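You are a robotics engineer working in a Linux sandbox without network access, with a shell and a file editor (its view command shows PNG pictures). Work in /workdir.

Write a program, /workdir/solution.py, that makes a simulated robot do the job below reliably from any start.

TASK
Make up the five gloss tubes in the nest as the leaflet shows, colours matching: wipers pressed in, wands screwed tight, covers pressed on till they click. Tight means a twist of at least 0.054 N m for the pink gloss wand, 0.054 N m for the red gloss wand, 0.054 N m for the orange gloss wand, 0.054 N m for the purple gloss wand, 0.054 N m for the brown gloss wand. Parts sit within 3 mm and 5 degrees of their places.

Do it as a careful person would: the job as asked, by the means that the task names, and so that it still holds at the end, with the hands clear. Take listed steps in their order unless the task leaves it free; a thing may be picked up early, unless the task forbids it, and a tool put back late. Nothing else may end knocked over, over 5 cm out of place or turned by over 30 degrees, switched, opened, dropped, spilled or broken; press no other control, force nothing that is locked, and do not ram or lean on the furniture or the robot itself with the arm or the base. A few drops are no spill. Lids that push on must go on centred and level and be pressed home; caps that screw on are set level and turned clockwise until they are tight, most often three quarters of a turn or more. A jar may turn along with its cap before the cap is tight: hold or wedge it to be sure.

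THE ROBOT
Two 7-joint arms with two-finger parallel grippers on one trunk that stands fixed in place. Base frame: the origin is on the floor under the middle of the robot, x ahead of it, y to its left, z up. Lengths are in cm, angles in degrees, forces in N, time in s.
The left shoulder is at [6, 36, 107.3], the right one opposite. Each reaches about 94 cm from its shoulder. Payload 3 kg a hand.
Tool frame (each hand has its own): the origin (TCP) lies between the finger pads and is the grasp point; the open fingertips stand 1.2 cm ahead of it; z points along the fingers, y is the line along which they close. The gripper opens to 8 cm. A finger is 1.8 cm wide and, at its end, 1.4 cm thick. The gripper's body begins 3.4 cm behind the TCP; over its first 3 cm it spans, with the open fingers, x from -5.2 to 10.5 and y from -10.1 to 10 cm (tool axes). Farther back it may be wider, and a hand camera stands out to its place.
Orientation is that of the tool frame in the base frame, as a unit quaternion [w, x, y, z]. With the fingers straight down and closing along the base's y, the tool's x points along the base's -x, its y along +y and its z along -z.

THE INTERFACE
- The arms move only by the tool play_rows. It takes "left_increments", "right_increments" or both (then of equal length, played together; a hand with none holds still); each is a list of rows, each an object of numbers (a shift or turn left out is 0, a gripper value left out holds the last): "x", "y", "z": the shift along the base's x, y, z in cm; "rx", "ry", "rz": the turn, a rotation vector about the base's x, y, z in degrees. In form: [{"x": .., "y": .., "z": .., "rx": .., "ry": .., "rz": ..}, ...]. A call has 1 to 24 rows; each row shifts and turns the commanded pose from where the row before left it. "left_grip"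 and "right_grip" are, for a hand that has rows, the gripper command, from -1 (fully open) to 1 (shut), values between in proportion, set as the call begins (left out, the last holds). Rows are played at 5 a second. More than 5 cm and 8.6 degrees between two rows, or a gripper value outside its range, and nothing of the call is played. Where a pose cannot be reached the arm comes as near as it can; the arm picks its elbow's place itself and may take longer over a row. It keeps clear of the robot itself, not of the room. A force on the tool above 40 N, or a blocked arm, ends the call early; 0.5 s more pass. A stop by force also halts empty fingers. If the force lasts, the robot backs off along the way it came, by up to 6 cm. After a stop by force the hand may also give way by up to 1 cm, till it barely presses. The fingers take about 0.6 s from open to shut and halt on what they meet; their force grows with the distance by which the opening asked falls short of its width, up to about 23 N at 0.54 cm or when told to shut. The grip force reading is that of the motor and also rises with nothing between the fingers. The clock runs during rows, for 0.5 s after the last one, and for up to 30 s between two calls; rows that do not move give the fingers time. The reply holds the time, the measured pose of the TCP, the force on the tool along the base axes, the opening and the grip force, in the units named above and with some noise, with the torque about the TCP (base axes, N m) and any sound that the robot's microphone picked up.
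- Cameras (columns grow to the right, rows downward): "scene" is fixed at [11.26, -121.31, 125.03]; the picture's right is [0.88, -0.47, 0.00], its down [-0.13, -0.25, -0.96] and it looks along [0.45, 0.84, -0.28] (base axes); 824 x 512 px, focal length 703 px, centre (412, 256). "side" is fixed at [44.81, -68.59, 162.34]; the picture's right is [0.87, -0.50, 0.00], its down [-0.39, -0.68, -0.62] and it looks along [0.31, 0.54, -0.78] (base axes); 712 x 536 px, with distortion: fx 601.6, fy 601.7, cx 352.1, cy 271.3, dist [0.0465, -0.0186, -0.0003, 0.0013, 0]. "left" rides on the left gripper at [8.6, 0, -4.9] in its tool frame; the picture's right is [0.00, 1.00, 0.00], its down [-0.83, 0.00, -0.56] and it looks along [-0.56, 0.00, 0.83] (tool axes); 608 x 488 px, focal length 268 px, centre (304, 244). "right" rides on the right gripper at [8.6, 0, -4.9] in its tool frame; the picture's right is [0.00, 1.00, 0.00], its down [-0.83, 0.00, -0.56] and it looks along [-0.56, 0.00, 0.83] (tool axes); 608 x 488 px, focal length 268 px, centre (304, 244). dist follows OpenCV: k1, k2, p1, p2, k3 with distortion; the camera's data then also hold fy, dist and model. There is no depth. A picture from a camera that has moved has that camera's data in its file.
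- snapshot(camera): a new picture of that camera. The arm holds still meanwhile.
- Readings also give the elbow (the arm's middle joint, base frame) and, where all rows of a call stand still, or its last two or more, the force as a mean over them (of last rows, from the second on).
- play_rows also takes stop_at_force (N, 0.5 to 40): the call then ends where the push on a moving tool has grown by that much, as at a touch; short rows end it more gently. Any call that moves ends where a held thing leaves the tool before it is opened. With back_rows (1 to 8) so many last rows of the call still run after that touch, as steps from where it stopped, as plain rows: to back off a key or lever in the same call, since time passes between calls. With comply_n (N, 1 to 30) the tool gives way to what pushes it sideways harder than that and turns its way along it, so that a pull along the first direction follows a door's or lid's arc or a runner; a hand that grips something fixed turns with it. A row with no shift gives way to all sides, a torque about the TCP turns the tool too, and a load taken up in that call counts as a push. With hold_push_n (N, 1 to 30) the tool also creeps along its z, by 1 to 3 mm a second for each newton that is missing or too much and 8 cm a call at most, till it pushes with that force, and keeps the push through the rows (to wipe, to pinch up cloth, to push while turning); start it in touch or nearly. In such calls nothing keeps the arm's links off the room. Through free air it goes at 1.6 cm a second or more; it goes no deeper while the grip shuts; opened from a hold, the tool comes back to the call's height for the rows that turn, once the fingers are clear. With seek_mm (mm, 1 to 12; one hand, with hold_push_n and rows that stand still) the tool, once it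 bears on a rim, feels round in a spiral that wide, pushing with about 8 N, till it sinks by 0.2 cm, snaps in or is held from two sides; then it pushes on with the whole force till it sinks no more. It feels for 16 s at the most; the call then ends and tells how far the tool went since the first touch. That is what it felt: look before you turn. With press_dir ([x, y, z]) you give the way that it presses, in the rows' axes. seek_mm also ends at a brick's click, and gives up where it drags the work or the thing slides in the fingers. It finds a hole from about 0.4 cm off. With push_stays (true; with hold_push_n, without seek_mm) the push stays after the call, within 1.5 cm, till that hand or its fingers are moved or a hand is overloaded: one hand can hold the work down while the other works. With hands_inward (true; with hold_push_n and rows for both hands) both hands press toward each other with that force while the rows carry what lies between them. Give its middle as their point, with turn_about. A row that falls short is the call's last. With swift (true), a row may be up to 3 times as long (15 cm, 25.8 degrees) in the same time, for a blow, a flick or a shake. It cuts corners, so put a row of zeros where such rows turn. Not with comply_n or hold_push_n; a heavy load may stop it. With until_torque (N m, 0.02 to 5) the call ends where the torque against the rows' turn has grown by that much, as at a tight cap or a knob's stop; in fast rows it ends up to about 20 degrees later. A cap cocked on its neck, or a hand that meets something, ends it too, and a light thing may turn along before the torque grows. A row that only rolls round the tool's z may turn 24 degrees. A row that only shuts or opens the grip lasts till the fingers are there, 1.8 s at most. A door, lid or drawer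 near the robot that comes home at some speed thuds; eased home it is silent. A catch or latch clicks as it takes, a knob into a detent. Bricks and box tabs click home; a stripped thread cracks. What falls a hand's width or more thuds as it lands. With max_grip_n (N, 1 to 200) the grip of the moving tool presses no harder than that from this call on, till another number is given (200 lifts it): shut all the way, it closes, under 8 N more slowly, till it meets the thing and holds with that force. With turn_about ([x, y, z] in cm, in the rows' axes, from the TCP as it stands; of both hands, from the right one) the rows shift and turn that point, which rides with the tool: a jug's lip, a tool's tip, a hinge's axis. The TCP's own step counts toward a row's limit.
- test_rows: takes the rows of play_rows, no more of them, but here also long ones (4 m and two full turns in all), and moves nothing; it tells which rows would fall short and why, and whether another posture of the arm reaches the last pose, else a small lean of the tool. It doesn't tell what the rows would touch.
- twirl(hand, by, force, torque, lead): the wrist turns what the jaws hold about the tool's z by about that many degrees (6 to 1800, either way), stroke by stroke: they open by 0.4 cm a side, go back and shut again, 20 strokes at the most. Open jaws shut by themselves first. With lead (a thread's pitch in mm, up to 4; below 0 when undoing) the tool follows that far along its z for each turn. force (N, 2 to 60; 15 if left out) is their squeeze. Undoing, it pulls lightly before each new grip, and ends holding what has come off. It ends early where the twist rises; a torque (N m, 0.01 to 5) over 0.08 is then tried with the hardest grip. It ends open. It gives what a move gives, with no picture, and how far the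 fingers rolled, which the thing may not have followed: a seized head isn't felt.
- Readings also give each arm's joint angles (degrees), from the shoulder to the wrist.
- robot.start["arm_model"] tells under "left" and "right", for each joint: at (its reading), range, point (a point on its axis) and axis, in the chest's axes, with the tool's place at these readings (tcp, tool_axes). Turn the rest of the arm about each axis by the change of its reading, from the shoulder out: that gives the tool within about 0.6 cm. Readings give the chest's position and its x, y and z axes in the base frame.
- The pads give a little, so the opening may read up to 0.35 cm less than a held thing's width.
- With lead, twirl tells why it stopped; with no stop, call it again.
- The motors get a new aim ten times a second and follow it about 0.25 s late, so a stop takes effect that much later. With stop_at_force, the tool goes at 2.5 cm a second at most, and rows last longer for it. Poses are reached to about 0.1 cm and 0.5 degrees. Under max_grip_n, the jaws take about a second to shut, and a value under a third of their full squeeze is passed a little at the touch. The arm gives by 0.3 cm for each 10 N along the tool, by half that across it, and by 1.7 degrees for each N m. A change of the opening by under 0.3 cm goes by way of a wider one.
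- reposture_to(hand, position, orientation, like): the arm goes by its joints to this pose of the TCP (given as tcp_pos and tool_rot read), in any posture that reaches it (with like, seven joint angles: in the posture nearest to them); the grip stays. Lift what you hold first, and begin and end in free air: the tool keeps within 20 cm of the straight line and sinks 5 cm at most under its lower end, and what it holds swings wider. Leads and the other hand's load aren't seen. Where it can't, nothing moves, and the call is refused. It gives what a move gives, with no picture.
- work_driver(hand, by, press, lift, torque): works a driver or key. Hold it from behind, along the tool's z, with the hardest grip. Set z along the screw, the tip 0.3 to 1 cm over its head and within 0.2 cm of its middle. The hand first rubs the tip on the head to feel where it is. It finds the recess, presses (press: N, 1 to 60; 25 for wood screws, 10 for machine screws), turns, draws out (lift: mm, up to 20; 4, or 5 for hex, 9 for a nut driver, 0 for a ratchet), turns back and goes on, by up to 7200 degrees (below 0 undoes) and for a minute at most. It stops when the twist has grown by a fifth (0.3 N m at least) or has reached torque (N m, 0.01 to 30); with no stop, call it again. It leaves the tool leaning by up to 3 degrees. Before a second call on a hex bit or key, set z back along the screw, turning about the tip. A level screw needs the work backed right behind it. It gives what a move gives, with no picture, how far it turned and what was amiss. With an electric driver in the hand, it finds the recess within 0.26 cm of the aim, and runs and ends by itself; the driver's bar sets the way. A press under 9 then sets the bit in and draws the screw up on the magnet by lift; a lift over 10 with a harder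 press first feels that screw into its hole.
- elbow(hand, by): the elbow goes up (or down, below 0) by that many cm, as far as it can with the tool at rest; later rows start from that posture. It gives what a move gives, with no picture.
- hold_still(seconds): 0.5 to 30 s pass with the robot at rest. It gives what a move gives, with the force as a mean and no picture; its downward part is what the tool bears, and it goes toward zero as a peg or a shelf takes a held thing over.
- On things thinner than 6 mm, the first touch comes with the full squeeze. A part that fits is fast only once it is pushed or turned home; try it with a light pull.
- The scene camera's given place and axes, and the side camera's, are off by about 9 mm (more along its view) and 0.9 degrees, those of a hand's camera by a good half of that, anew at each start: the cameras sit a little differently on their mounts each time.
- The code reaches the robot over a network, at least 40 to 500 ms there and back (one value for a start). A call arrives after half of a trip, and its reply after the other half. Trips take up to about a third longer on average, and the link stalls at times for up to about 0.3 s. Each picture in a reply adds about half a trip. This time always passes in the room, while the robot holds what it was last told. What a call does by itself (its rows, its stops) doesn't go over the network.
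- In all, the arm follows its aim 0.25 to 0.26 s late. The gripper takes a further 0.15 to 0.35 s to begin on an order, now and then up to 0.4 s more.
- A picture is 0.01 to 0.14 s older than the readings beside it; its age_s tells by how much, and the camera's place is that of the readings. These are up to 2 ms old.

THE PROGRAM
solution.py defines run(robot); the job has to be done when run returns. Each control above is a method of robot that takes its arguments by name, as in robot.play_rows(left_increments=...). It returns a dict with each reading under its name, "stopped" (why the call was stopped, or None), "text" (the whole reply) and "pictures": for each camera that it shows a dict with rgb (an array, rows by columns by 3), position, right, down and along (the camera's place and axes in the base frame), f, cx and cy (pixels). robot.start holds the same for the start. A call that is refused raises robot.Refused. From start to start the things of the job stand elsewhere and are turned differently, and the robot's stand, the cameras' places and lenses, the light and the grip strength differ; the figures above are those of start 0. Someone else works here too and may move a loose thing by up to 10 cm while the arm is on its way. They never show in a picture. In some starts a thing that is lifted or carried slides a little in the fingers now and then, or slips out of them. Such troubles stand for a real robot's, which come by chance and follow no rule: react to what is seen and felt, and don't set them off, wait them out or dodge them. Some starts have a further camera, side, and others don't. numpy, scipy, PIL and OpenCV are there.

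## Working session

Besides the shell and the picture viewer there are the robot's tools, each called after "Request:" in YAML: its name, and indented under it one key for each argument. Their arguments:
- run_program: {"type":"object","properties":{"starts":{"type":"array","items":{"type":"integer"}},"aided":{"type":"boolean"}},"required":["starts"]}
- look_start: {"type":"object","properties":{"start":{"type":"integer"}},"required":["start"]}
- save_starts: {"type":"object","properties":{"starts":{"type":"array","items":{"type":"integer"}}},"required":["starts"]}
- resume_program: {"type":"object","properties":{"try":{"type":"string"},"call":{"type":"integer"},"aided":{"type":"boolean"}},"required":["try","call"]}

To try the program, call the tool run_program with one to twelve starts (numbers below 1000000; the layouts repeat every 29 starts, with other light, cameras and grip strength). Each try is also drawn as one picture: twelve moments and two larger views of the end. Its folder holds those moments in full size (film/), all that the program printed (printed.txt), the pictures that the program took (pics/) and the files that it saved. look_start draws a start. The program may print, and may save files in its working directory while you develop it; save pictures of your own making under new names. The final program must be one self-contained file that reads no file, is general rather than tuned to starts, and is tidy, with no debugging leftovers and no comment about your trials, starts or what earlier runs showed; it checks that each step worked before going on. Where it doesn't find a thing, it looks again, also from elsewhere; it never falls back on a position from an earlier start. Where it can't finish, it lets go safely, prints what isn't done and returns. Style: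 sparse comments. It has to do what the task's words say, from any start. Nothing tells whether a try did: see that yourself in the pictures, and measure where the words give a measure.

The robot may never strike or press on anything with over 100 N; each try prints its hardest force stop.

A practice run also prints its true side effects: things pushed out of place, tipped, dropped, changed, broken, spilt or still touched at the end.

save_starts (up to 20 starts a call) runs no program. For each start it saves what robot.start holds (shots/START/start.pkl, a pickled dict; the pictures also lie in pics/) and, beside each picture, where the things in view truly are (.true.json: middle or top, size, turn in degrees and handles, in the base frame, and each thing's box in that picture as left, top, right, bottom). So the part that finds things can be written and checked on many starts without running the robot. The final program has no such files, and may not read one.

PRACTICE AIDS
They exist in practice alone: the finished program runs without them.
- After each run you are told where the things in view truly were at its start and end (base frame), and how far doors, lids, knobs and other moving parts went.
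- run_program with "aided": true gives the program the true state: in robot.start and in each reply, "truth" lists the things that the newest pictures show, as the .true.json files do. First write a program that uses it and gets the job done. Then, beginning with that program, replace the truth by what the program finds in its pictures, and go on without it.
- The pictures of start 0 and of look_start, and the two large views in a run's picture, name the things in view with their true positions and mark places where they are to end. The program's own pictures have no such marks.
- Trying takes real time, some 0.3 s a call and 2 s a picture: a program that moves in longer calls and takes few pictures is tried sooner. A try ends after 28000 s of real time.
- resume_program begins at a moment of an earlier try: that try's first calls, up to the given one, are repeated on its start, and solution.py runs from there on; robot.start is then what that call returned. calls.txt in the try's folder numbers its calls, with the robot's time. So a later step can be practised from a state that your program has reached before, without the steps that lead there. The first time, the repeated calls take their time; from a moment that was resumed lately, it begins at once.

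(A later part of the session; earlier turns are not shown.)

Request:
run_program:
  starts: [0,1,6,9,10,13,15,18,20,21,25,26]
  aided: true

```text
start 0: the program ran to its end; ended at 68 s after 35 calls; force stops 0; side effects: none; picture: runs/011_start0/film.png
truly, at the start (base frame, cm): pink gloss tube middle [64.0, 2.5, 79.6], turned 45.0 degrees; red gloss tube middle [58.9, 27.1, 78.7], turned 9.0 degrees; orange gloss tube middle [52.2, -19.1, 78.7], turned -18.0 degrees; purple gloss tube middle [55.9, -3.7, 79.6], turned -119.0 degrees; brown gloss tube middle [58.2, -12.0, 79.6], turned 124.0 degrees; wiper middle [60.5, 18.5, 77.7], turned 90.0 degrees; pink gloss wand middle [75.5, -32.5, 80.2], turned 90.0 degrees; pink cover middle [90.2, -42.2, 76.1], turned -86.0 degrees; wiper middle [65.5, 18.5, 77.7], turned 90.0 degrees; red gloss wand middle [60.5, -32.5, 80.2], turned 90.0 degrees; red cover middle [83.2, -10.9, 77.6], turned -103.0 degrees; wiper middle [70.5, 18.5, 77.7], turned 90.0 degrees; orange gloss wand middle [80.5, -32.5, 80.2], turned 90.0 degrees; orange cover middle [65.4, -36.3, 77.6], turned -59.0 degrees; wiper middle [75.5, 18.5, 77.7], turned 90.0 degrees; purple gloss wand middle [65.5, -32.5, 80.2], turned 90.0 degrees
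truly, at the end (base frame, cm): pink gloss tube middle [64.0, 2.5, 79.6], turned 45.0 degrees; red gloss tube middle [58.9, 27.1, 78.7], turned 9.0 degrees; orange gloss tube middle [52.2, -19.1, 78.7], turned -18.0 degrees; purple gloss tube middle [55.9, -3.7, 79.6], turned -119.0 degrees; brown gloss tube middle [58.2, -12.0, 79.6], turned 124.0 degrees; wiper middle [60.5, 18.5, 77.7], turned 90.0 degrees; pink gloss wand middle [75.5, -32.5, 80.2], turned 90.0 degrees; pink cover middle [90.2, -42.2, 76.1], turned -86.0 degrees; wiper middle [65.5, 18.5, 77.7], turned 90.0 degrees; red gloss wand middle [60.5, -32.5, 80.2], turned 90.0 degrees; red cover middle [83.2, -10.9, 77.6], turned -103.0 degrees; wiper middle [70.5, 18.5, 77.7], turned 90.0 degrees; orange gloss wand middle [80.5, -32.5, 80.2], turned 90.0 degrees; orange cover middle [65.4, -36.3, 77.6], turned -59.0 degrees; wiper middle [75.5, 18.5, 77.7], turned 90.0 degrees; purple gloss wand middle [65.5, -32.5, 80.2], turned 90.0 degrees

start 1: the program ran to its end; ended at 50 s after 35 calls; force stops 0; side effects: none; picture: runs/011_start1/film.png
truly, at the start (base frame, cm): pink gloss tube middle [74.3, -10.6, 79.6], turned -67.0 degrees; red gloss tube middle [74.9, 15.3, 79.6], turned 99.0 degrees; orange gloss tube middle [46.8, 2.2, 79.6], turned -141.0 degrees; purple gloss tube middle [56.4, 19.6, 79.6], turned -74.0 degrees; brown gloss tube middle [50.4, 10.4, 79.6], turned 18.0 degrees; wiper middle [50.5, 23.5, 77.7], turned 90.0 degrees; pink gloss wand middle [65.5, -27.5, 80.2], turned 90.0 degrees; pink cover middle [52.3, -36.9, 77.6], turned -38.0 degrees; wiper middle [55.5, 23.5, 77.7], turned 90.0 degrees; red gloss wand middle [50.5, -27.5, 80.2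], turned 90.0 degrees; red cover middle [55.0, -44.0, 76.7], turned 52.0 degrees; wiper middle [60.5, 23.5, 77.7], turned 90.0 degrees; orange gloss wand middle [70.5, -27.5, 80.2], turned 90.0 degrees; orange cover middle [63.1, -46.7, 76.7], turned 19.0 degrees; wiper middle [65.5, 23.5, 77.7], turned 90.0 degrees; purple gloss wand middle [55.5, -27.5, 80.2], turned 90.0 degrees
truly, at the end (base frame, cm): pink gloss tube middle [74.3, -10.6, 79.6], turned -67.0 degrees; red gloss tube middle [74.9, 15.3, 79.6], turned 99.0 degrees; orange gloss tube middle [46.8, 2.2, 79.6], turned -141.0 degrees; purple gloss tube middle [56.4, 19.6, 79.6], turned -74.0 degrees; brown gloss tube middle [50.4, 10.4, 79.6], turned 18.0 degrees; wiper middle [50.5, 23.5, 77.7], turned 90.0 degrees; pink gloss wand middle [65.5, -27.5, 80.2], turned 90.0 degrees; pink cover middle [52.3, -36.9, 77.6], turned -38.0 degrees; wiper middle [55.5, 23.5, 77.7], turned 90.0 degrees; red gloss wand middle [50.5, -27.5, 80.2], turned 90.0 degrees; red cover middle [55.0, -44.0, 76.7], turned 52.0 degrees; wiper middle [60.5, 23.5, 77.7], turned 90.0 degrees; orange gloss wand middle [70.5, -27.5, 80.2], turned 90.0 degrees; orange cover middle [63.1, -46.7, 76.7], turned 19.0 degrees; wiper middle [65.5, 23.5, 77.7], turned 90.0 degrees; purple gloss wand middle [55.5, -27.5, 80.2], turned 90.0 degrees

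start 6: the program ran to its end; ended at 62 s after 35 calls; force stops 0; side effects: none; picture: runs/011_start6/film.png
truly, at the start (base frame, cm): pink gloss tube middle [40.9, 34.9, 76.0], turned 90.0 degrees; red gloss tube middle [38.7, 4.7, 79.6], turned -172.0 degrees; orange gloss tube middle [44.9, -2.0, 79.6], turned 88.0 degrees; purple gloss tube middle [36.4, -13.0, 79.6], turned -150.0 degrees; brown gloss tube middle [32.5, 18.8, 78.7], turned 54.0 degrees; wiper middle [40.5, 23.5, 77.7], turned 90.0 degrees; pink gloss wand middle [55.5, -27.5, 80.2], turned 90.0 degrees; pink cover middle [35.8, -6.4, 77.6], turned -163.0 degrees; wiper middle [45.5, 23.5, 77.7], turned 90.0 degrees; red gloss wand middle [40.5, -27.5, 80.2], turned 90.0 degrees; red cover middle [63.1, -11.0, 77.6], turned -124.0 degrees; wiper middle [50.5, 23.5, 77.7], turned 90.0 degrees; orange gloss wand middle [60.5, -27.5, 80.2], turned 90.0 degrees; orange cover middle [55.0, -32.1, 77.6], turned -48.0 degrees; wiper middle [55.5, 23.5, 77.7], turned 90.0 degrees; purple gloss wand middle [45.5, -27.5, 80.2], turned 90.0 degrees
truly, at the end (base frame, cm): pink gloss tube middle [40.9, 34.9, 76.0], turned 90.0 degrees; red gloss tube middle [38.7, 4.7, 79.6], turned -172.0 degrees; orange gloss tube middle [44.9, -2.0, 79.6], turned 88.0 degrees; purple gloss tube middle [36.4, -13.0, 79.6], turned -150.0 degrees; brown gloss tube middle [32.5, 18.8, 78.7], turned 54.0 degrees; wiper middle [40.5, 23.5, 77.7], turned 90.0 degrees; pink gloss wand middle [55.5, -27.5, 80.2], turned 90.0 degrees; pink cover middle [35.8, -6.4, 77.6], turned -163.0 degrees; wiper middle [45.5, 23.5, 77.7], turned 90.0 degrees; red gloss wand middle [40.5, -27.5, 80.2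], turned 90.0 degrees; red cover middle [63.1, -11.0, 77.6], turned -124.0 degrees; wiper middle [50.5, 23.5, 77.7], turned 90.0 degrees; orange gloss wand middle [60.5, -27.5, 80.2], turned 90.0 degrees; orange cover middle [55.0, -32.1, 77.6], turned -48.0 degrees; wiper middle [55.5, 23.5, 77.7], turned 90.0 degrees; purple gloss wand middle [45.5, -27.5, 80.2], turned 90.0 degrees
short left -8 36 ['right_elbow: [-4.8, -40.55, 137.71]', "left joints allow a turn about the tool's z of: [220.0, -120.0]", 'chest position: [0.01, 0.01, 107.31]', 'chest axes: [[1.0, 0.0, 0.0], [0.0, 1.0, 0.0], [0.0, 0.0, 1.0]]']
short left 0 8 ['right_elbow: [-4.8, -40.55, 137.71]', "left joints allow a turn about the tool's z of: [110.0, -220.0]", 'chest position: [-0.0, 0.02, 107.31]', 'chest axes: [[1.0, 0.0, 0.0001], [0.0, 1.0, -0.0001], [-0.0001, 0.0001, 1.0]]']

start 9: the program ran to its end; ended at 51 s after 35 calls; force stops 0; side effects: none; picture: runs/011_start9/film.png
truly, at the start (base frame, cm): pink gloss tube middle [65.4, 27.5, 79.6], turned 177.0 degrees; red gloss tube middle [59.8, 4.9, 79.6], turned 64.0 degrees; orange gloss tube middle [31.8, 30.5, 78.7], turned -4.0 degrees; purple gloss tube middle [43.9, 20.3, 79.6], turned -3.0 degrees; brown gloss tube middle [59.1, 10.3, 79.6], turned -152.0 degrees; wiper middle [40.5, 33.5, 77.7], turned 90.0 degrees; pink gloss wand middle [55.5, -17.5, 80.2], turned 90.0 degrees; pink cover middle [31.1, -27.1, 76.7], turned -180.0 degrees; wiper middle [45.5, 33.5, 77.7], turned 90.0 degrees; red gloss wand middle [40.5, -17.5, 80.2], turned 90.0 degrees; red cover middle [65.1, -35.6, 76.7], turned -79.0 degrees; wiper middle [50.5, 33.5, 77.7], turned 90.0 degrees; orange gloss wand middle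 [60.5, -17.5, 80.2], turned 90.0 degrees; orange cover middle [54.8, -22.3, 77.6], turned -70.0 degrees; wiper middle [55.5, 33.5, 77.7], turned 90.0 degrees; purple gloss wand middle [45.5, -17.5, 80.2], turned 90.0 degrees
truly, at the end (base frame, cm): pink gloss tube middle [65.4, 27.5, 79.6], turned 177.0 degrees; red gloss tube middle [59.8, 4.9, 79.6], turned 64.0 degrees; orange gloss tube middle [31.8, 30.5, 78.7], turned -4.0 degrees; purple gloss tube middle [43.9, 20.3, 79.6], turned -3.0 degrees; brown gloss tube middle [59.1, 10.3, 79.6], turned -152.0 degrees; wiper middle [40.5, 33.5, 77.7], turned 90.0 degrees; pink gloss wand middle [55.5, -17.5, 80.2], turned 90.0 degrees; pink cover middle [31.1, -27.1, 76.7], turned -180.0 degrees; wiper middle [45.5, 33.5, 77.7], turned 90.0 degrees; red gloss wand middle [40.5, -17.5, 80.2], turned 90.0 degrees; red cover middle [65.1, -35.6, 76.7], turned -79.0 degrees; wiper middle [50.5, 33.5, 77.7], turned 90.0 degrees; orange gloss wand middle [60.5, -17.5, 80.2], turned 90.0 degrees; orange cover middle [54.8, -22.3, 77.6], turned -70.0 degrees; wiper middle [55.5, 33.5, 77.7], turned 90.0 degrees; purple gloss wand middle [45.5, -17.5, 80.2], turned 90.0 degrees
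short left -3 30 ['right_elbow: [-4.67, -38.69, 137.89]', "left joints allow a turn about the tool's z of: [40.0, -330.0]", 'chest position: [-0.01, 0.01, 107.3]', 'chest axes: [[1.0, 0.0, 0.0], [0.0, 1.0, -0.0001], [0.0, 0.0001, 1.0]]']

start 10: the program ran to its end; ended at 50 s after 35 calls; force stops 0; side effects: none; picture: runs/011_start10/film.png
truly, at the start (base frame, cm): pink gloss tube middle [60.4, 40.6, 78.7], turned -8.0 degrees; red gloss tube middle [66.7, 44.3, 76.0], turned -89.0 degrees; orange gloss tube middle [43.0, 23.8, 78.7], turned 87.0 degrees; purple gloss tube middle [49.8, 9.9, 79.6], turned -121.0 degrees; brown gloss tube middle [43.4, 7.2, 78.7], turned -177.0 degrees; wiper middle [50.5, 33.5, 77.7], turned 90.0 degrees; pink gloss wand middle [65.5, -17.5, 80.2], turned 90.0 degrees; pink cover middle [71.6, -39.4, 76.7], turned 117.0 degrees; wiper middle [55.5, 33.5, 77.7], turned 90.0 degrees; red gloss wand middle [50.5, -17.5, 80.2], turned 90.0 degrees; red cover middle [75.2, 3.1, 77.6], turned -168.0 degrees; wiper middle [60.5, 33.5, 77.7], turned 90.0 degrees; orange gloss wand middle [70.5, -17.5, 80.2], turned 90.0 degrees; orange cover middle [72.6, -35.1, 76.7], turned -171.0 degrees; wiper middle [65.5, 33.5, 77.7], turned 90.0 degrees; purple gloss wand middle [55.5, -17.5, 80.2], turned 90.0 degrees
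truly, at the end (base frame, cm): pink gloss tube middle [60.4, 40.6, 78.7], turned -8.0 degrees; red gloss tube middle [66.7, 44.3, 76.0], turned -89.0 degrees; orange gloss tube middle [43.0, 23.8, 78.7], turned 87.0 degrees; purple gloss tube middle [49.8, 9.9, 79.6], turned -121.0 degrees; brown gloss tube middle [43.4, 7.2, 78.7], turned -177.0 degrees; wiper middle [50.5, 33.5, 77.7], turned 90.0 degrees; pink gloss wand middle [65.5, -17.5, 80.2], turned 90.0 degrees; pink cover middle [71.6, -39.4, 76.7], turned 117.0 degrees; wiper middle [55.5, 33.5, 77.7], turned 90.0 degrees; red gloss wand middle [50.5, -17.5, 80.2], turned 90.0 degrees; red cover middle [75.2, 3.1, 77.6], turned -168.0 degrees; wiper middle [60.5, 33.5, 77.7], turned 90.0 degrees; orange gloss wand middle [70.5, -17.5, 80.2], turned 90.0 degrees; orange cover middle [72.6, -35.1, 76.7], turned -171.0 degrees; wiper middle [65.5, 33.5, 77.7], turned 90.0 degrees; purple gloss wand middle [55.5, -17.5, 80.2], turned 90.0 degrees

start 13: the program ran to its end; ended at 48 s after 35 calls; force stops 0; side effects: none; picture: runs/011_start13/film.png
truly, at the start (base frame, cm): pink gloss tube middle [37.8, 7.5, 79.6], turned -68.0 degrees; red gloss tube middle [56.4, 12.4, 79.6], turned 21.0 degrees; orange gloss tube middle [62.4, -9.3, 79.6], turned 42.0 degrees; purple gloss tube middle [37.3, 2.0, 79.6], turned 178.0 degrees; brown gloss tube middle [52.4, 10.0, 79.6], turned 172.0 degrees; wiper middle [40.5, 23.5, 77.7], turned 90.0 degrees; pink gloss wand middle [55.5, -27.5, 80.2], turned 90.0 degrees; pink cover middle [41.3, -18.1, 77.6], turned -53.0 degrees; wiper middle [45.5, 23.5, 77.7], turned 90.0 degrees; red gloss wand middle [40.5, -27.5, 80.2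], turned 90.0 degrees; red cover middle [36.8, -24.6, 77.6], turned 88.0 degrees; wiper middle [50.5, 23.5, 77.7], turned 90.0 degrees; orange gloss wand middle [60.5, -27.5, 80.2], turned 90.0 degrees; orange cover middle [44.7, -6.3, 77.6], turned 67.0 degrees; wiper middle [55.5, 23.5, 77.7], turned 90.0 degrees; purple gloss wand middle [45.5, -27.5, 80.2], turned 90.0 degrees
truly, at the end (base frame, cm): pink gloss tube middle [37.8, 7.5, 79.6], turned -68.0 degrees; red gloss tube middle [56.4, 12.4, 79.6], turned 21.0 degrees; orange gloss tube middle [62.4, -9.3, 79.6], turned 42.0 degrees; purple gloss tube middle [37.3, 2.0, 79.6], turned 178.0 degrees; brown gloss tube middle [52.4, 10.0, 79.6], turned 172.0 degrees; wiper middle [40.5, 23.5, 77.7], turned 90.0 degrees; pink gloss wand middle [55.5, -27.5, 80.2], turned 90.0 degrees; pink cover middle [41.3, -18.1, 77.6], turned -53.0 degrees; wiper middle [45.5, 23.5, 77.7], turned 90.0 degrees; red gloss wand middle [40.5, -27.5, 80.2], turned 90.0 degrees; red cover middle [36.8, -24.6, 77.6], turned 88.0 degrees; wiper middle [50.5, 23.5, 77.7], turned 90.0 degrees; orange gloss wand middle [60.5, -27.5, 80.2], turned 90.0 degrees; orange cover middle [44.7, -6.3, 77.6], turned 67.0 degrees; wiper middle [55.5, 23.5, 77.7], turned 90.0 degrees; purple gloss wand middle [45.5, -27.5, 80.2], turned 90.0 degrees

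start 15: the program ran to its end; ended at 53 s after 35 calls; force stops 0; side effects: none; picture: runs/011_start15/film.png
truly, at the start (base frame, cm): pink gloss tube middle [84.5, -11.2, 78.1], turned 178.0 degrees; red gloss tube middle [75.6, 1.4, 79.6], turned -156.0 degrees; orange gloss tube middle [57.3, -12.3, 79.6], turned 179.0 degrees; purple gloss tube middle [68.1, 27.4, 78.7], turned -131.0 degrees; brown gloss tube middle [50.5, -10.7, 79.6], turned -180.0 degrees; wiper middle [55.5, 18.5, 77.7], turned 90.0 degrees; pink gloss wand middle [70.5, -32.5, 80.2], turned 90.0 degrees; pink cover middle [50.9, -29.6, 77.6], turned -130.0 degrees; wiper middle [60.5, 18.5, 77.7], turned 90.0 degrees; red gloss wand middle [55.5, -32.5, 80.2], turned 90.0 degrees; red cover middle [55.8, -25.8, 77.6], turned 139.0 degrees; wiper middle [65.5, 18.5, 77.7], turned 90.0 degrees; orange gloss wand middle [75.5, -32.5, 80.2], turned 90.0 degrees; orange cover middle [67.1, -45.1, 77.6], turned -15.0 degrees; wiper middle [70.5, 18.5, 77.7], turned 90.0 degrees; purple gloss wand middle [60.5, -32.5, 80.2], turned 90.0 degrees
truly, at the end (base frame, cm): pink gloss tube middle [84.5, -11.2, 78.1], turned 178.0 degrees; red gloss tube middle [75.6, 1.4, 79.6], turned -156.0 degrees; orange gloss tube middle [57.3, -12.3, 79.6], turned 179.0 degrees; purple gloss tube middle [68.1, 27.4, 78.7], turned -131.0 degrees; brown gloss tube middle [50.5, -10.7, 79.6], turned -180.0 degrees; wiper middle [55.5, 18.5, 77.7], turned 90.0 degrees; pink gloss wand middle [70.5, -32.5, 80.2], turned 90.0 degrees; pink cover middle [50.9, -29.6, 77.6], turned -130.0 degrees; wiper middle [60.5, 18.5, 77.7], turned 90.0 degrees; red gloss wand middle [55.5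, -32.5, 80.2], turned 90.0 degrees; red cover middle [55.8, -25.8, 77.6], turned 139.0 degrees; wiper middle [65.5, 18.5, 77.7], turned 90.0 degrees; orange gloss wand middle [75.5, -32.5, 80.2], turned 90.0 degrees; orange cover middle [67.1, -45.1, 77.6], turned -15.0 degrees; wiper middle [70.5, 18.5, 77.7], turned 90.0 degrees; purple gloss wand middle [60.5, -32.5, 80.2], turned 90.0 degrees

start 18: the program ran to its end; ended at 58 s after 35 calls; force stops 0; side effects: none; picture: runs/011_start18/film.png
truly, at the start (base frame, cm): pink gloss tube middle [49.6, 26.1, 78.7], turned 67.0 degrees; red gloss tube middle [53.8, 5.7, 79.6], turned 124.0 degrees; orange gloss tube middle [74.5, 0.6, 78.1], turned 90.0 degrees; purple gloss tube middle [41.8, 13.0, 79.6], turned 50.0 degrees; brown gloss tube middle [38.0, 17.0, 78.7], turned 164.0 degrees; wiper middle [45.5, 18.5, 77.7], turned 90.0 degrees; pink gloss wand middle [60.5, -32.5, 80.2], turned 90.0 degrees; pink cover middle [65.2, -45.5, 77.6], turned 82.0 degrees; wiper middle [50.5, 18.5, 77.7], turned 90.0 degrees; red gloss wand middle [45.5, -32.5, 80.2], turned 90.0 degrees; red cover middle [43.4, -52.3, 76.7], turned -87.0 degrees; wiper middle [55.5, 18.5, 77.7], turned 90.0 degrees; orange gloss wand middle [65.5, -32.5, 80.2], turned 90.0 degrees; orange cover middle [45.3, -47.7, 76.1], turned -180.0 degrees; wiper middle [60.5, 18.5, 77.7], turned 90.0 degrees; purple gloss wand middle [50.5, -32.5, 80.2], turned 90.0 degrees
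truly, at the end (base frame, cm): pink gloss tube middle [49.6, 26.1, 78.7], turned 67.0 degrees; red gloss tube middle [53.8, 5.7, 79.6], turned 124.0 degrees; orange gloss tube middle [74.5, 0.6, 78.1], turned 90.0 degrees; purple gloss tube middle [41.8, 13.0, 79.6], turned 50.0 degrees; brown gloss tube middle [38.0, 17.0, 78.7], turned 164.0 degrees; wiper middle [45.5, 18.5, 77.7], turned 90.0 degrees; pink gloss wand middle [60.5, -32.5, 80.2], turned 90.0 degrees; pink cover middle [65.2, -45.5, 77.6], turned 82.0 degrees; wiper middle [50.5, 18.5, 77.7], turned 90.0 degrees; red gloss wand middle [45.5, -32.5, 80.2], turned 90.0 degrees; red cover middle [43.4, -52.3, 76.7], turned -87.0 degrees; wiper middle [55.5, 18.5, 77.7], turned 90.0 degrees; orange gloss wand middle [65.5, -32.5, 80.2], turned 90.0 degrees; orange cover middle [45.3, -47.7, 76.1], turned -180.0 degrees; wiper middle [60.5, 18.5, 77.7], turned 90.0 degrees; purple gloss wand middle [50.5, -32.5, 80.2], turned 90.0 degrees
short left -8 36 ['right_elbow: [-4.86, -37.24, 138.11]', "left joints allow a turn about the tool's z of: [220.0, -100.0]", 'chest position: [-0.0, -0.02, 107.31]', 'chest axes: [[1.0, 0.0001, -0.0003], [-0.0001, 1.0, 0.0003], [0.0003, -0.0003, 1.0]]']
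short right -8 36 ['right_elbow: [11.17, -37.5, 139.31]', "right joints allow a turn about the tool's z of: [130.0, -190.0]", 'chest position: [-0.02, 0.0, 107.31]', 'chest axes: [[1.0, 0.0, 0.0], [0.0, 1.0, 0.0], [0.0, 0.0, 1.0]]']
short right 0 40 ['right_elbow: [15.28, -39.01, 138.28]', "right joints allow a turn about the tool's z of: [220.0, -100.0]", 'chest position: [-0.02, 0.0, 107.31]', 'chest axes: [[1.0, 0.0, 0.0], [0.0, 1.0, 0.0], [0.0, 0.0, 1.0]]']
short right 0 8 ['right_elbow: [17.18, -34.6, 137.93]', "right joints allow a turn about the tool's z of: [250.0, -80.0]", 'chest position: [-0.02, 0.0, 107.31]', 'chest axes: [[1.0, 0.0, 0.0], [0.0, 1.0, 0.0], [0.0, 0.0, 1.0]]']

start 20: the program ran to its end; ended at 62 s after 35 calls; force stops 0; side effects: none; picture: runs/011_start20/film.png
truly, at the start (base frame, cm): pink gloss tube middle [84.5, -11.3, 78.1], turned -93.0 degrees; red gloss tube middle [58.6, -8.4, 79.6], turned -108.0 degrees; orange gloss tube middle [61.2, 20.4, 78.7], turned -154.0 degrees; purple gloss tube middle [53.9, 21.0, 78.7], turned 165.0 degrees; brown gloss tube middle [48.1, -16.1, 78.7], turned -59.0 degrees; wiper middle [55.5, 13.5, 77.7], turned 90.0 degrees; pink gloss wand middle [70.5, -37.5, 80.2], turned 90.0 degrees; pink cover middle [54.4, -44.2, 77.6], turned 20.0 degrees; wiper middle [60.5, 13.5, 77.7], turned 90.0 degrees; red gloss wand middle [55.5, -37.5, 80.2], turned 90.0 degrees; red cover middle [53.8, -25.6, 77.6], turned 2.0 degrees; wiper middle [65.5, 13.5, 77.7], turned 90.0 degrees; orange gloss wand middle [75.5, -37.5, 80.2], turned 90.0 degrees; orange cover middle [46.9, -24.3, 76.7], turned -167.0 degrees; wiper middle [70.5, 13.5, 77.7], turned 90.0 degrees; purple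 gloss wand middle [60.5, -37.5, 80.2], turned 90.0 degrees
truly, at the end (base frame, cm): pink gloss tube middle [84.5, -11.3, 78.1], turned -93.0 degrees; red gloss tube middle [58.6, -8.4, 79.6], turned -108.0 degrees; orange gloss tube middle [61.2, 20.4, 78.7], turned -154.0 degrees; purple gloss tube middle [53.9, 21.0, 78.7], turned 165.0 degrees; brown gloss tube middle [48.1, -16.1, 78.7], turned -59.0 degrees; wiper middle [55.5, 13.5, 77.7], turned 90.0 degrees; pink gloss wand middle [70.5, -37.5, 80.2], turned 90.0 degrees; pink cover middle [54.4, -44.2, 77.6], turned 20.0 degrees; wiper middle [60.5, 13.5, 77.7], turned 90.0 degrees; red gloss wand middle [55.5, -37.5, 80.2], turned 90.0 degrees; red cover middle [53.8, -25.6, 77.6], turned 2.0 degrees; wiper middle [65.5, 13.5, 77.7], turned 90.0 degrees; orange gloss wand middle [75.5, -37.5, 80.2], turned 90.0 degrees; orange cover middle [46.9, -24.3, 76.7], turned -167.0 degrees; wiper middle [70.5, 13.5, 77.7], turned 90.0 degrees; purple gloss wand middle [60.5, -37.5, 80.2], turned 90.0 degrees

start 21: the program ran to its end; ended at 57 s after 35 calls; force stops 0; side effects: none; picture: runs/011_start21/film.png
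truly, at the start (base frame, cm): pink gloss tube middle [69.2, 5.9, 79.6], turned 111.0 degrees; red gloss tube middle [42.4, 6.0, 78.7], turned 23.0 degrees; orange gloss tube middle [54.6, 14.1, 79.6], turned -19.0 degrees; purple gloss tube middle [51.1, 9.1, 79.6], turned 79.0 degrees; brown gloss tube middle [75.3, 22.5, 79.6], turned -129.0 degrees; wiper middle [50.5, 33.5, 77.7], turned 90.0 degrees; pink gloss wand middle [65.5, -17.5, 80.2], turned 90.0 degrees; pink cover middle [74.3, -35.5, 76.7], turned -22.0 degrees; wiper middle [55.5, 33.5, 77.7], turned 90.0 degrees; red gloss wand middle [50.5, -17.5, 80.2], turned 90.0 degrees; red cover middle [46.0, -24.5, 77.6], turned -113.0 degrees; wiper middle [60.5, 33.5, 77.7], turned 90.0 degrees; orange gloss wand middle [70.5, -17.5, 80.2], turned 90.0 degrees; orange cover middle [85.1, -26.3, 76.7], turned 40.0 degrees; wiper middle [65.5, 33.5, 77.7], turned 90.0 degrees; purple gloss wand middle [55.5, -17.5, 80.2], turned 90.0 degrees
truly, at the end (base frame, cm): pink gloss tube middle [69.2, 5.9, 79.6], turned 111.0 degrees; red gloss tube middle [42.4, 6.0, 78.7], turned 23.0 degrees; orange gloss tube middle [54.6, 14.1, 79.6], turned -19.0 degrees; purple gloss tube middle [51.1, 9.1, 79.6], turned 79.0 degrees; brown gloss tube middle [75.3, 22.5, 79.6], turned -129.0 degrees; wiper middle [50.5, 33.5, 77.7], turned 90.0 degrees; pink gloss wand middle [65.5, -17.5, 80.2], turned 90.0 degrees; pink cover middle [74.3, -35.5, 76.7], turned -22.0 degrees; wiper middle [55.5, 33.5, 77.7], turned 90.0 degrees; red gloss wand middle [50.5, -17.5, 80.2], turned 90.0 degrees; red cover middle [46.0, -24.5, 77.6], turned -113.0 degrees; wiper middle [60.5, 33.5, 77.7], turned 90.0 degrees; orange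 gloss wand middle [70.5, -17.5, 80.2], turned 90.0 degrees; orange cover middle [85.1, -26.3, 76.7], turned 40.0 degrees; wiper middle [65.5, 33.5, 77.7], turned 90.0 degrees; purple gloss wand middle [55.5, -17.5, 80.2], turned 90.0 degrees

start 25: the program ran to its end; ended at 62 s after 35 calls; force stops 0; side effects: none; picture: runs/011_start25/film.png
truly, at the start (base frame, cm): pink gloss tube middle [63.6, -15.9, 79.6], turned -33.0 degrees; red gloss tube middle [56.9, 5.4, 79.6], turned -95.0 degrees; orange gloss tube middle [49.0, -11.3, 79.6], turned 36.0 degrees; purple gloss tube middle [40.9, -5.4, 79.6], turned -76.0 degrees; brown gloss tube middle [46.2, -2.1, 79.6], turned 1.0 degrees; wiper middle [45.5, 18.5, 77.7], turned 90.0 degrees; pink gloss wand middle [60.5, -32.5, 80.2], turned 90.0 degrees; pink cover middle [67.8, -42.2, 77.6], turned 105.0 degrees; wiper middle [50.5, 18.5, 77.7], turned 90.0 degrees; red gloss wand middle [45.5, -32.5, 80.2], turned 90.0 degrees; red cover middle [40.9, -18.9, 77.6], turned 4.0 degrees; wiper middle [55.5, 18.5, 77.7], turned 90.0 degrees; orange gloss wand middle [65.5, -32.5, 80.2], turned 90.0 degrees; orange cover middle [37.8, -29.7, 76.1], turned -90.0 degrees; wiper middle [60.5, 18.5, 77.7], turned 90.0 degrees; purple gloss wand middle [50.5, -32.5, 80.2], turned 90.0 degrees
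truly, at the end (base frame, cm): pink gloss tube middle [63.6, -15.9, 79.6], turned -33.0 degrees; red gloss tube middle [56.9, 5.4, 79.6], turned -95.0 degrees; orange gloss tube middle [49.0, -11.3, 79.6], turned 36.0 degrees; purple gloss tube middle [40.9, -5.4, 79.6], turned -76.0 degrees; brown gloss tube middle [46.2, -2.1, 79.6], turned 1.0 degrees; wiper middle [45.5, 18.5, 77.7], turned 90.0 degrees; pink gloss wand middle [60.5, -32.5, 80.2], turned 90.0 degrees; pink cover middle [67.8, -42.2, 77.6], turned 105.0 degrees; wiper middle [50.5, 18.5, 77.7], turned 90.0 degrees; red gloss wand middle [45.5, -32.5, 80.2], turned 90.0 degrees; red cover middle [40.9, -18.9, 77.6], turned 4.0 degrees; wiper middle [55.5, 18.5, 77.7], turned 90.0 degrees; orange gloss wand middle [65.5, -32.5, 80.2], turned 90.0 degrees; orange cover middle [37.8, -29.7, 76.1], turned -90.0 degrees; wiper middle [60.5, 18.5, 77.7], turned 90.0 degrees; purple gloss wand middle [50.5, -32.5, 80.2], turned 90.0 degrees

start 26: the program ran to its end; ended at 48 s after 35 calls; force stops 0; side effects: none; picture: runs/011_start26/film.png
truly, at the start (base frame, cm): pink gloss tube middle [52.5, 18.3, 79.6], turned 135.0 degrees; red gloss tube middle [40.8, -4.0, 79.6], turned 107.0 degrees; orange gloss tube middle [45.2, -23.6, 79.6], turned -154.0 degrees; purple gloss tube middle [36.8, -9.7, 78.7], turned -52.0 degrees; brown gloss tube middle [47.9, -16.5, 79.6], turned -53.0 degrees; wiper middle [45.5, 13.5, 77.7], turned 90.0 degrees; pink gloss wand middle [60.5, -37.5, 80.2], turned 90.0 degrees; pink cover middle [64.0, -56.9, 76.7], turned -10.0 degrees; wiper middle [50.5, 13.5, 77.7], turned 90.0 degrees; red gloss wand middle [45.5, -37.5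, 80.2], turned 90.0 degrees; red cover middle [36.4, -37.8, 76.7], turned -21.0 degrees; wiper middle [55.5, 13.5, 77.7], turned 90.0 degrees; orange gloss wand middle [65.5, -37.5, 80.2], turned 90.0 degrees; orange cover middle [45.2, -54.5, 76.7], turned -51.0 degrees; wiper middle [60.5, 13.5, 77.7], turned 90.0 degrees; purple gloss wand middle [50.5, -37.5, 80.2], turned 90.0 degrees
truly, at the end (base frame, cm): pink gloss tube middle [52.5, 18.3, 79.6], turned 135.0 degrees; red gloss tube middle [40.8, -4.0, 79.6], turned 107.0 degrees; orange gloss tube middle [45.2, -23.6, 79.6], turned -154.0 degrees; purple gloss tube middle [36.8, -9.7, 78.7], turned -52.0 degrees; brown gloss tube middle [47.9, -16.5, 79.6], turned -53.0 degrees; wiper middle [45.5, 13.5, 77.7], turned 90.0 degrees; pink gloss wand middle [60.5, -37.5, 80.2], turned 90.0 degrees; pink cover middle [64.0, -56.9, 76.7], turned -10.0 degrees; wiper middle [50.5, 13.5, 77.7], turned 90.0 degrees; red gloss wand middle [45.5, -37.5, 80.2], turned 90.0 degrees; red cover middle [36.4, -37.8, 76.7], turned -21.0 degrees; wiper middle [55.5, 13.5, 77.7], turned 90.0 degrees; orange gloss wand middle [65.5, -37.5, 80.2], turned 90.0 degrees; orange cover middle [45.2, -54.5, 76.7], turned -51.0 degrees; wiper middle [60.5, 13.5, 77.7], turned 90.0 degrees; purple gloss wand middle [50.5, -37.5, 80.2], turned 90.0 degrees
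```

```bash
cd /workdir; df -h . | tail -1; du -sh runs
```

```text
/dev/vda        252G  2.1G   80G   3% /
458M	runs
```

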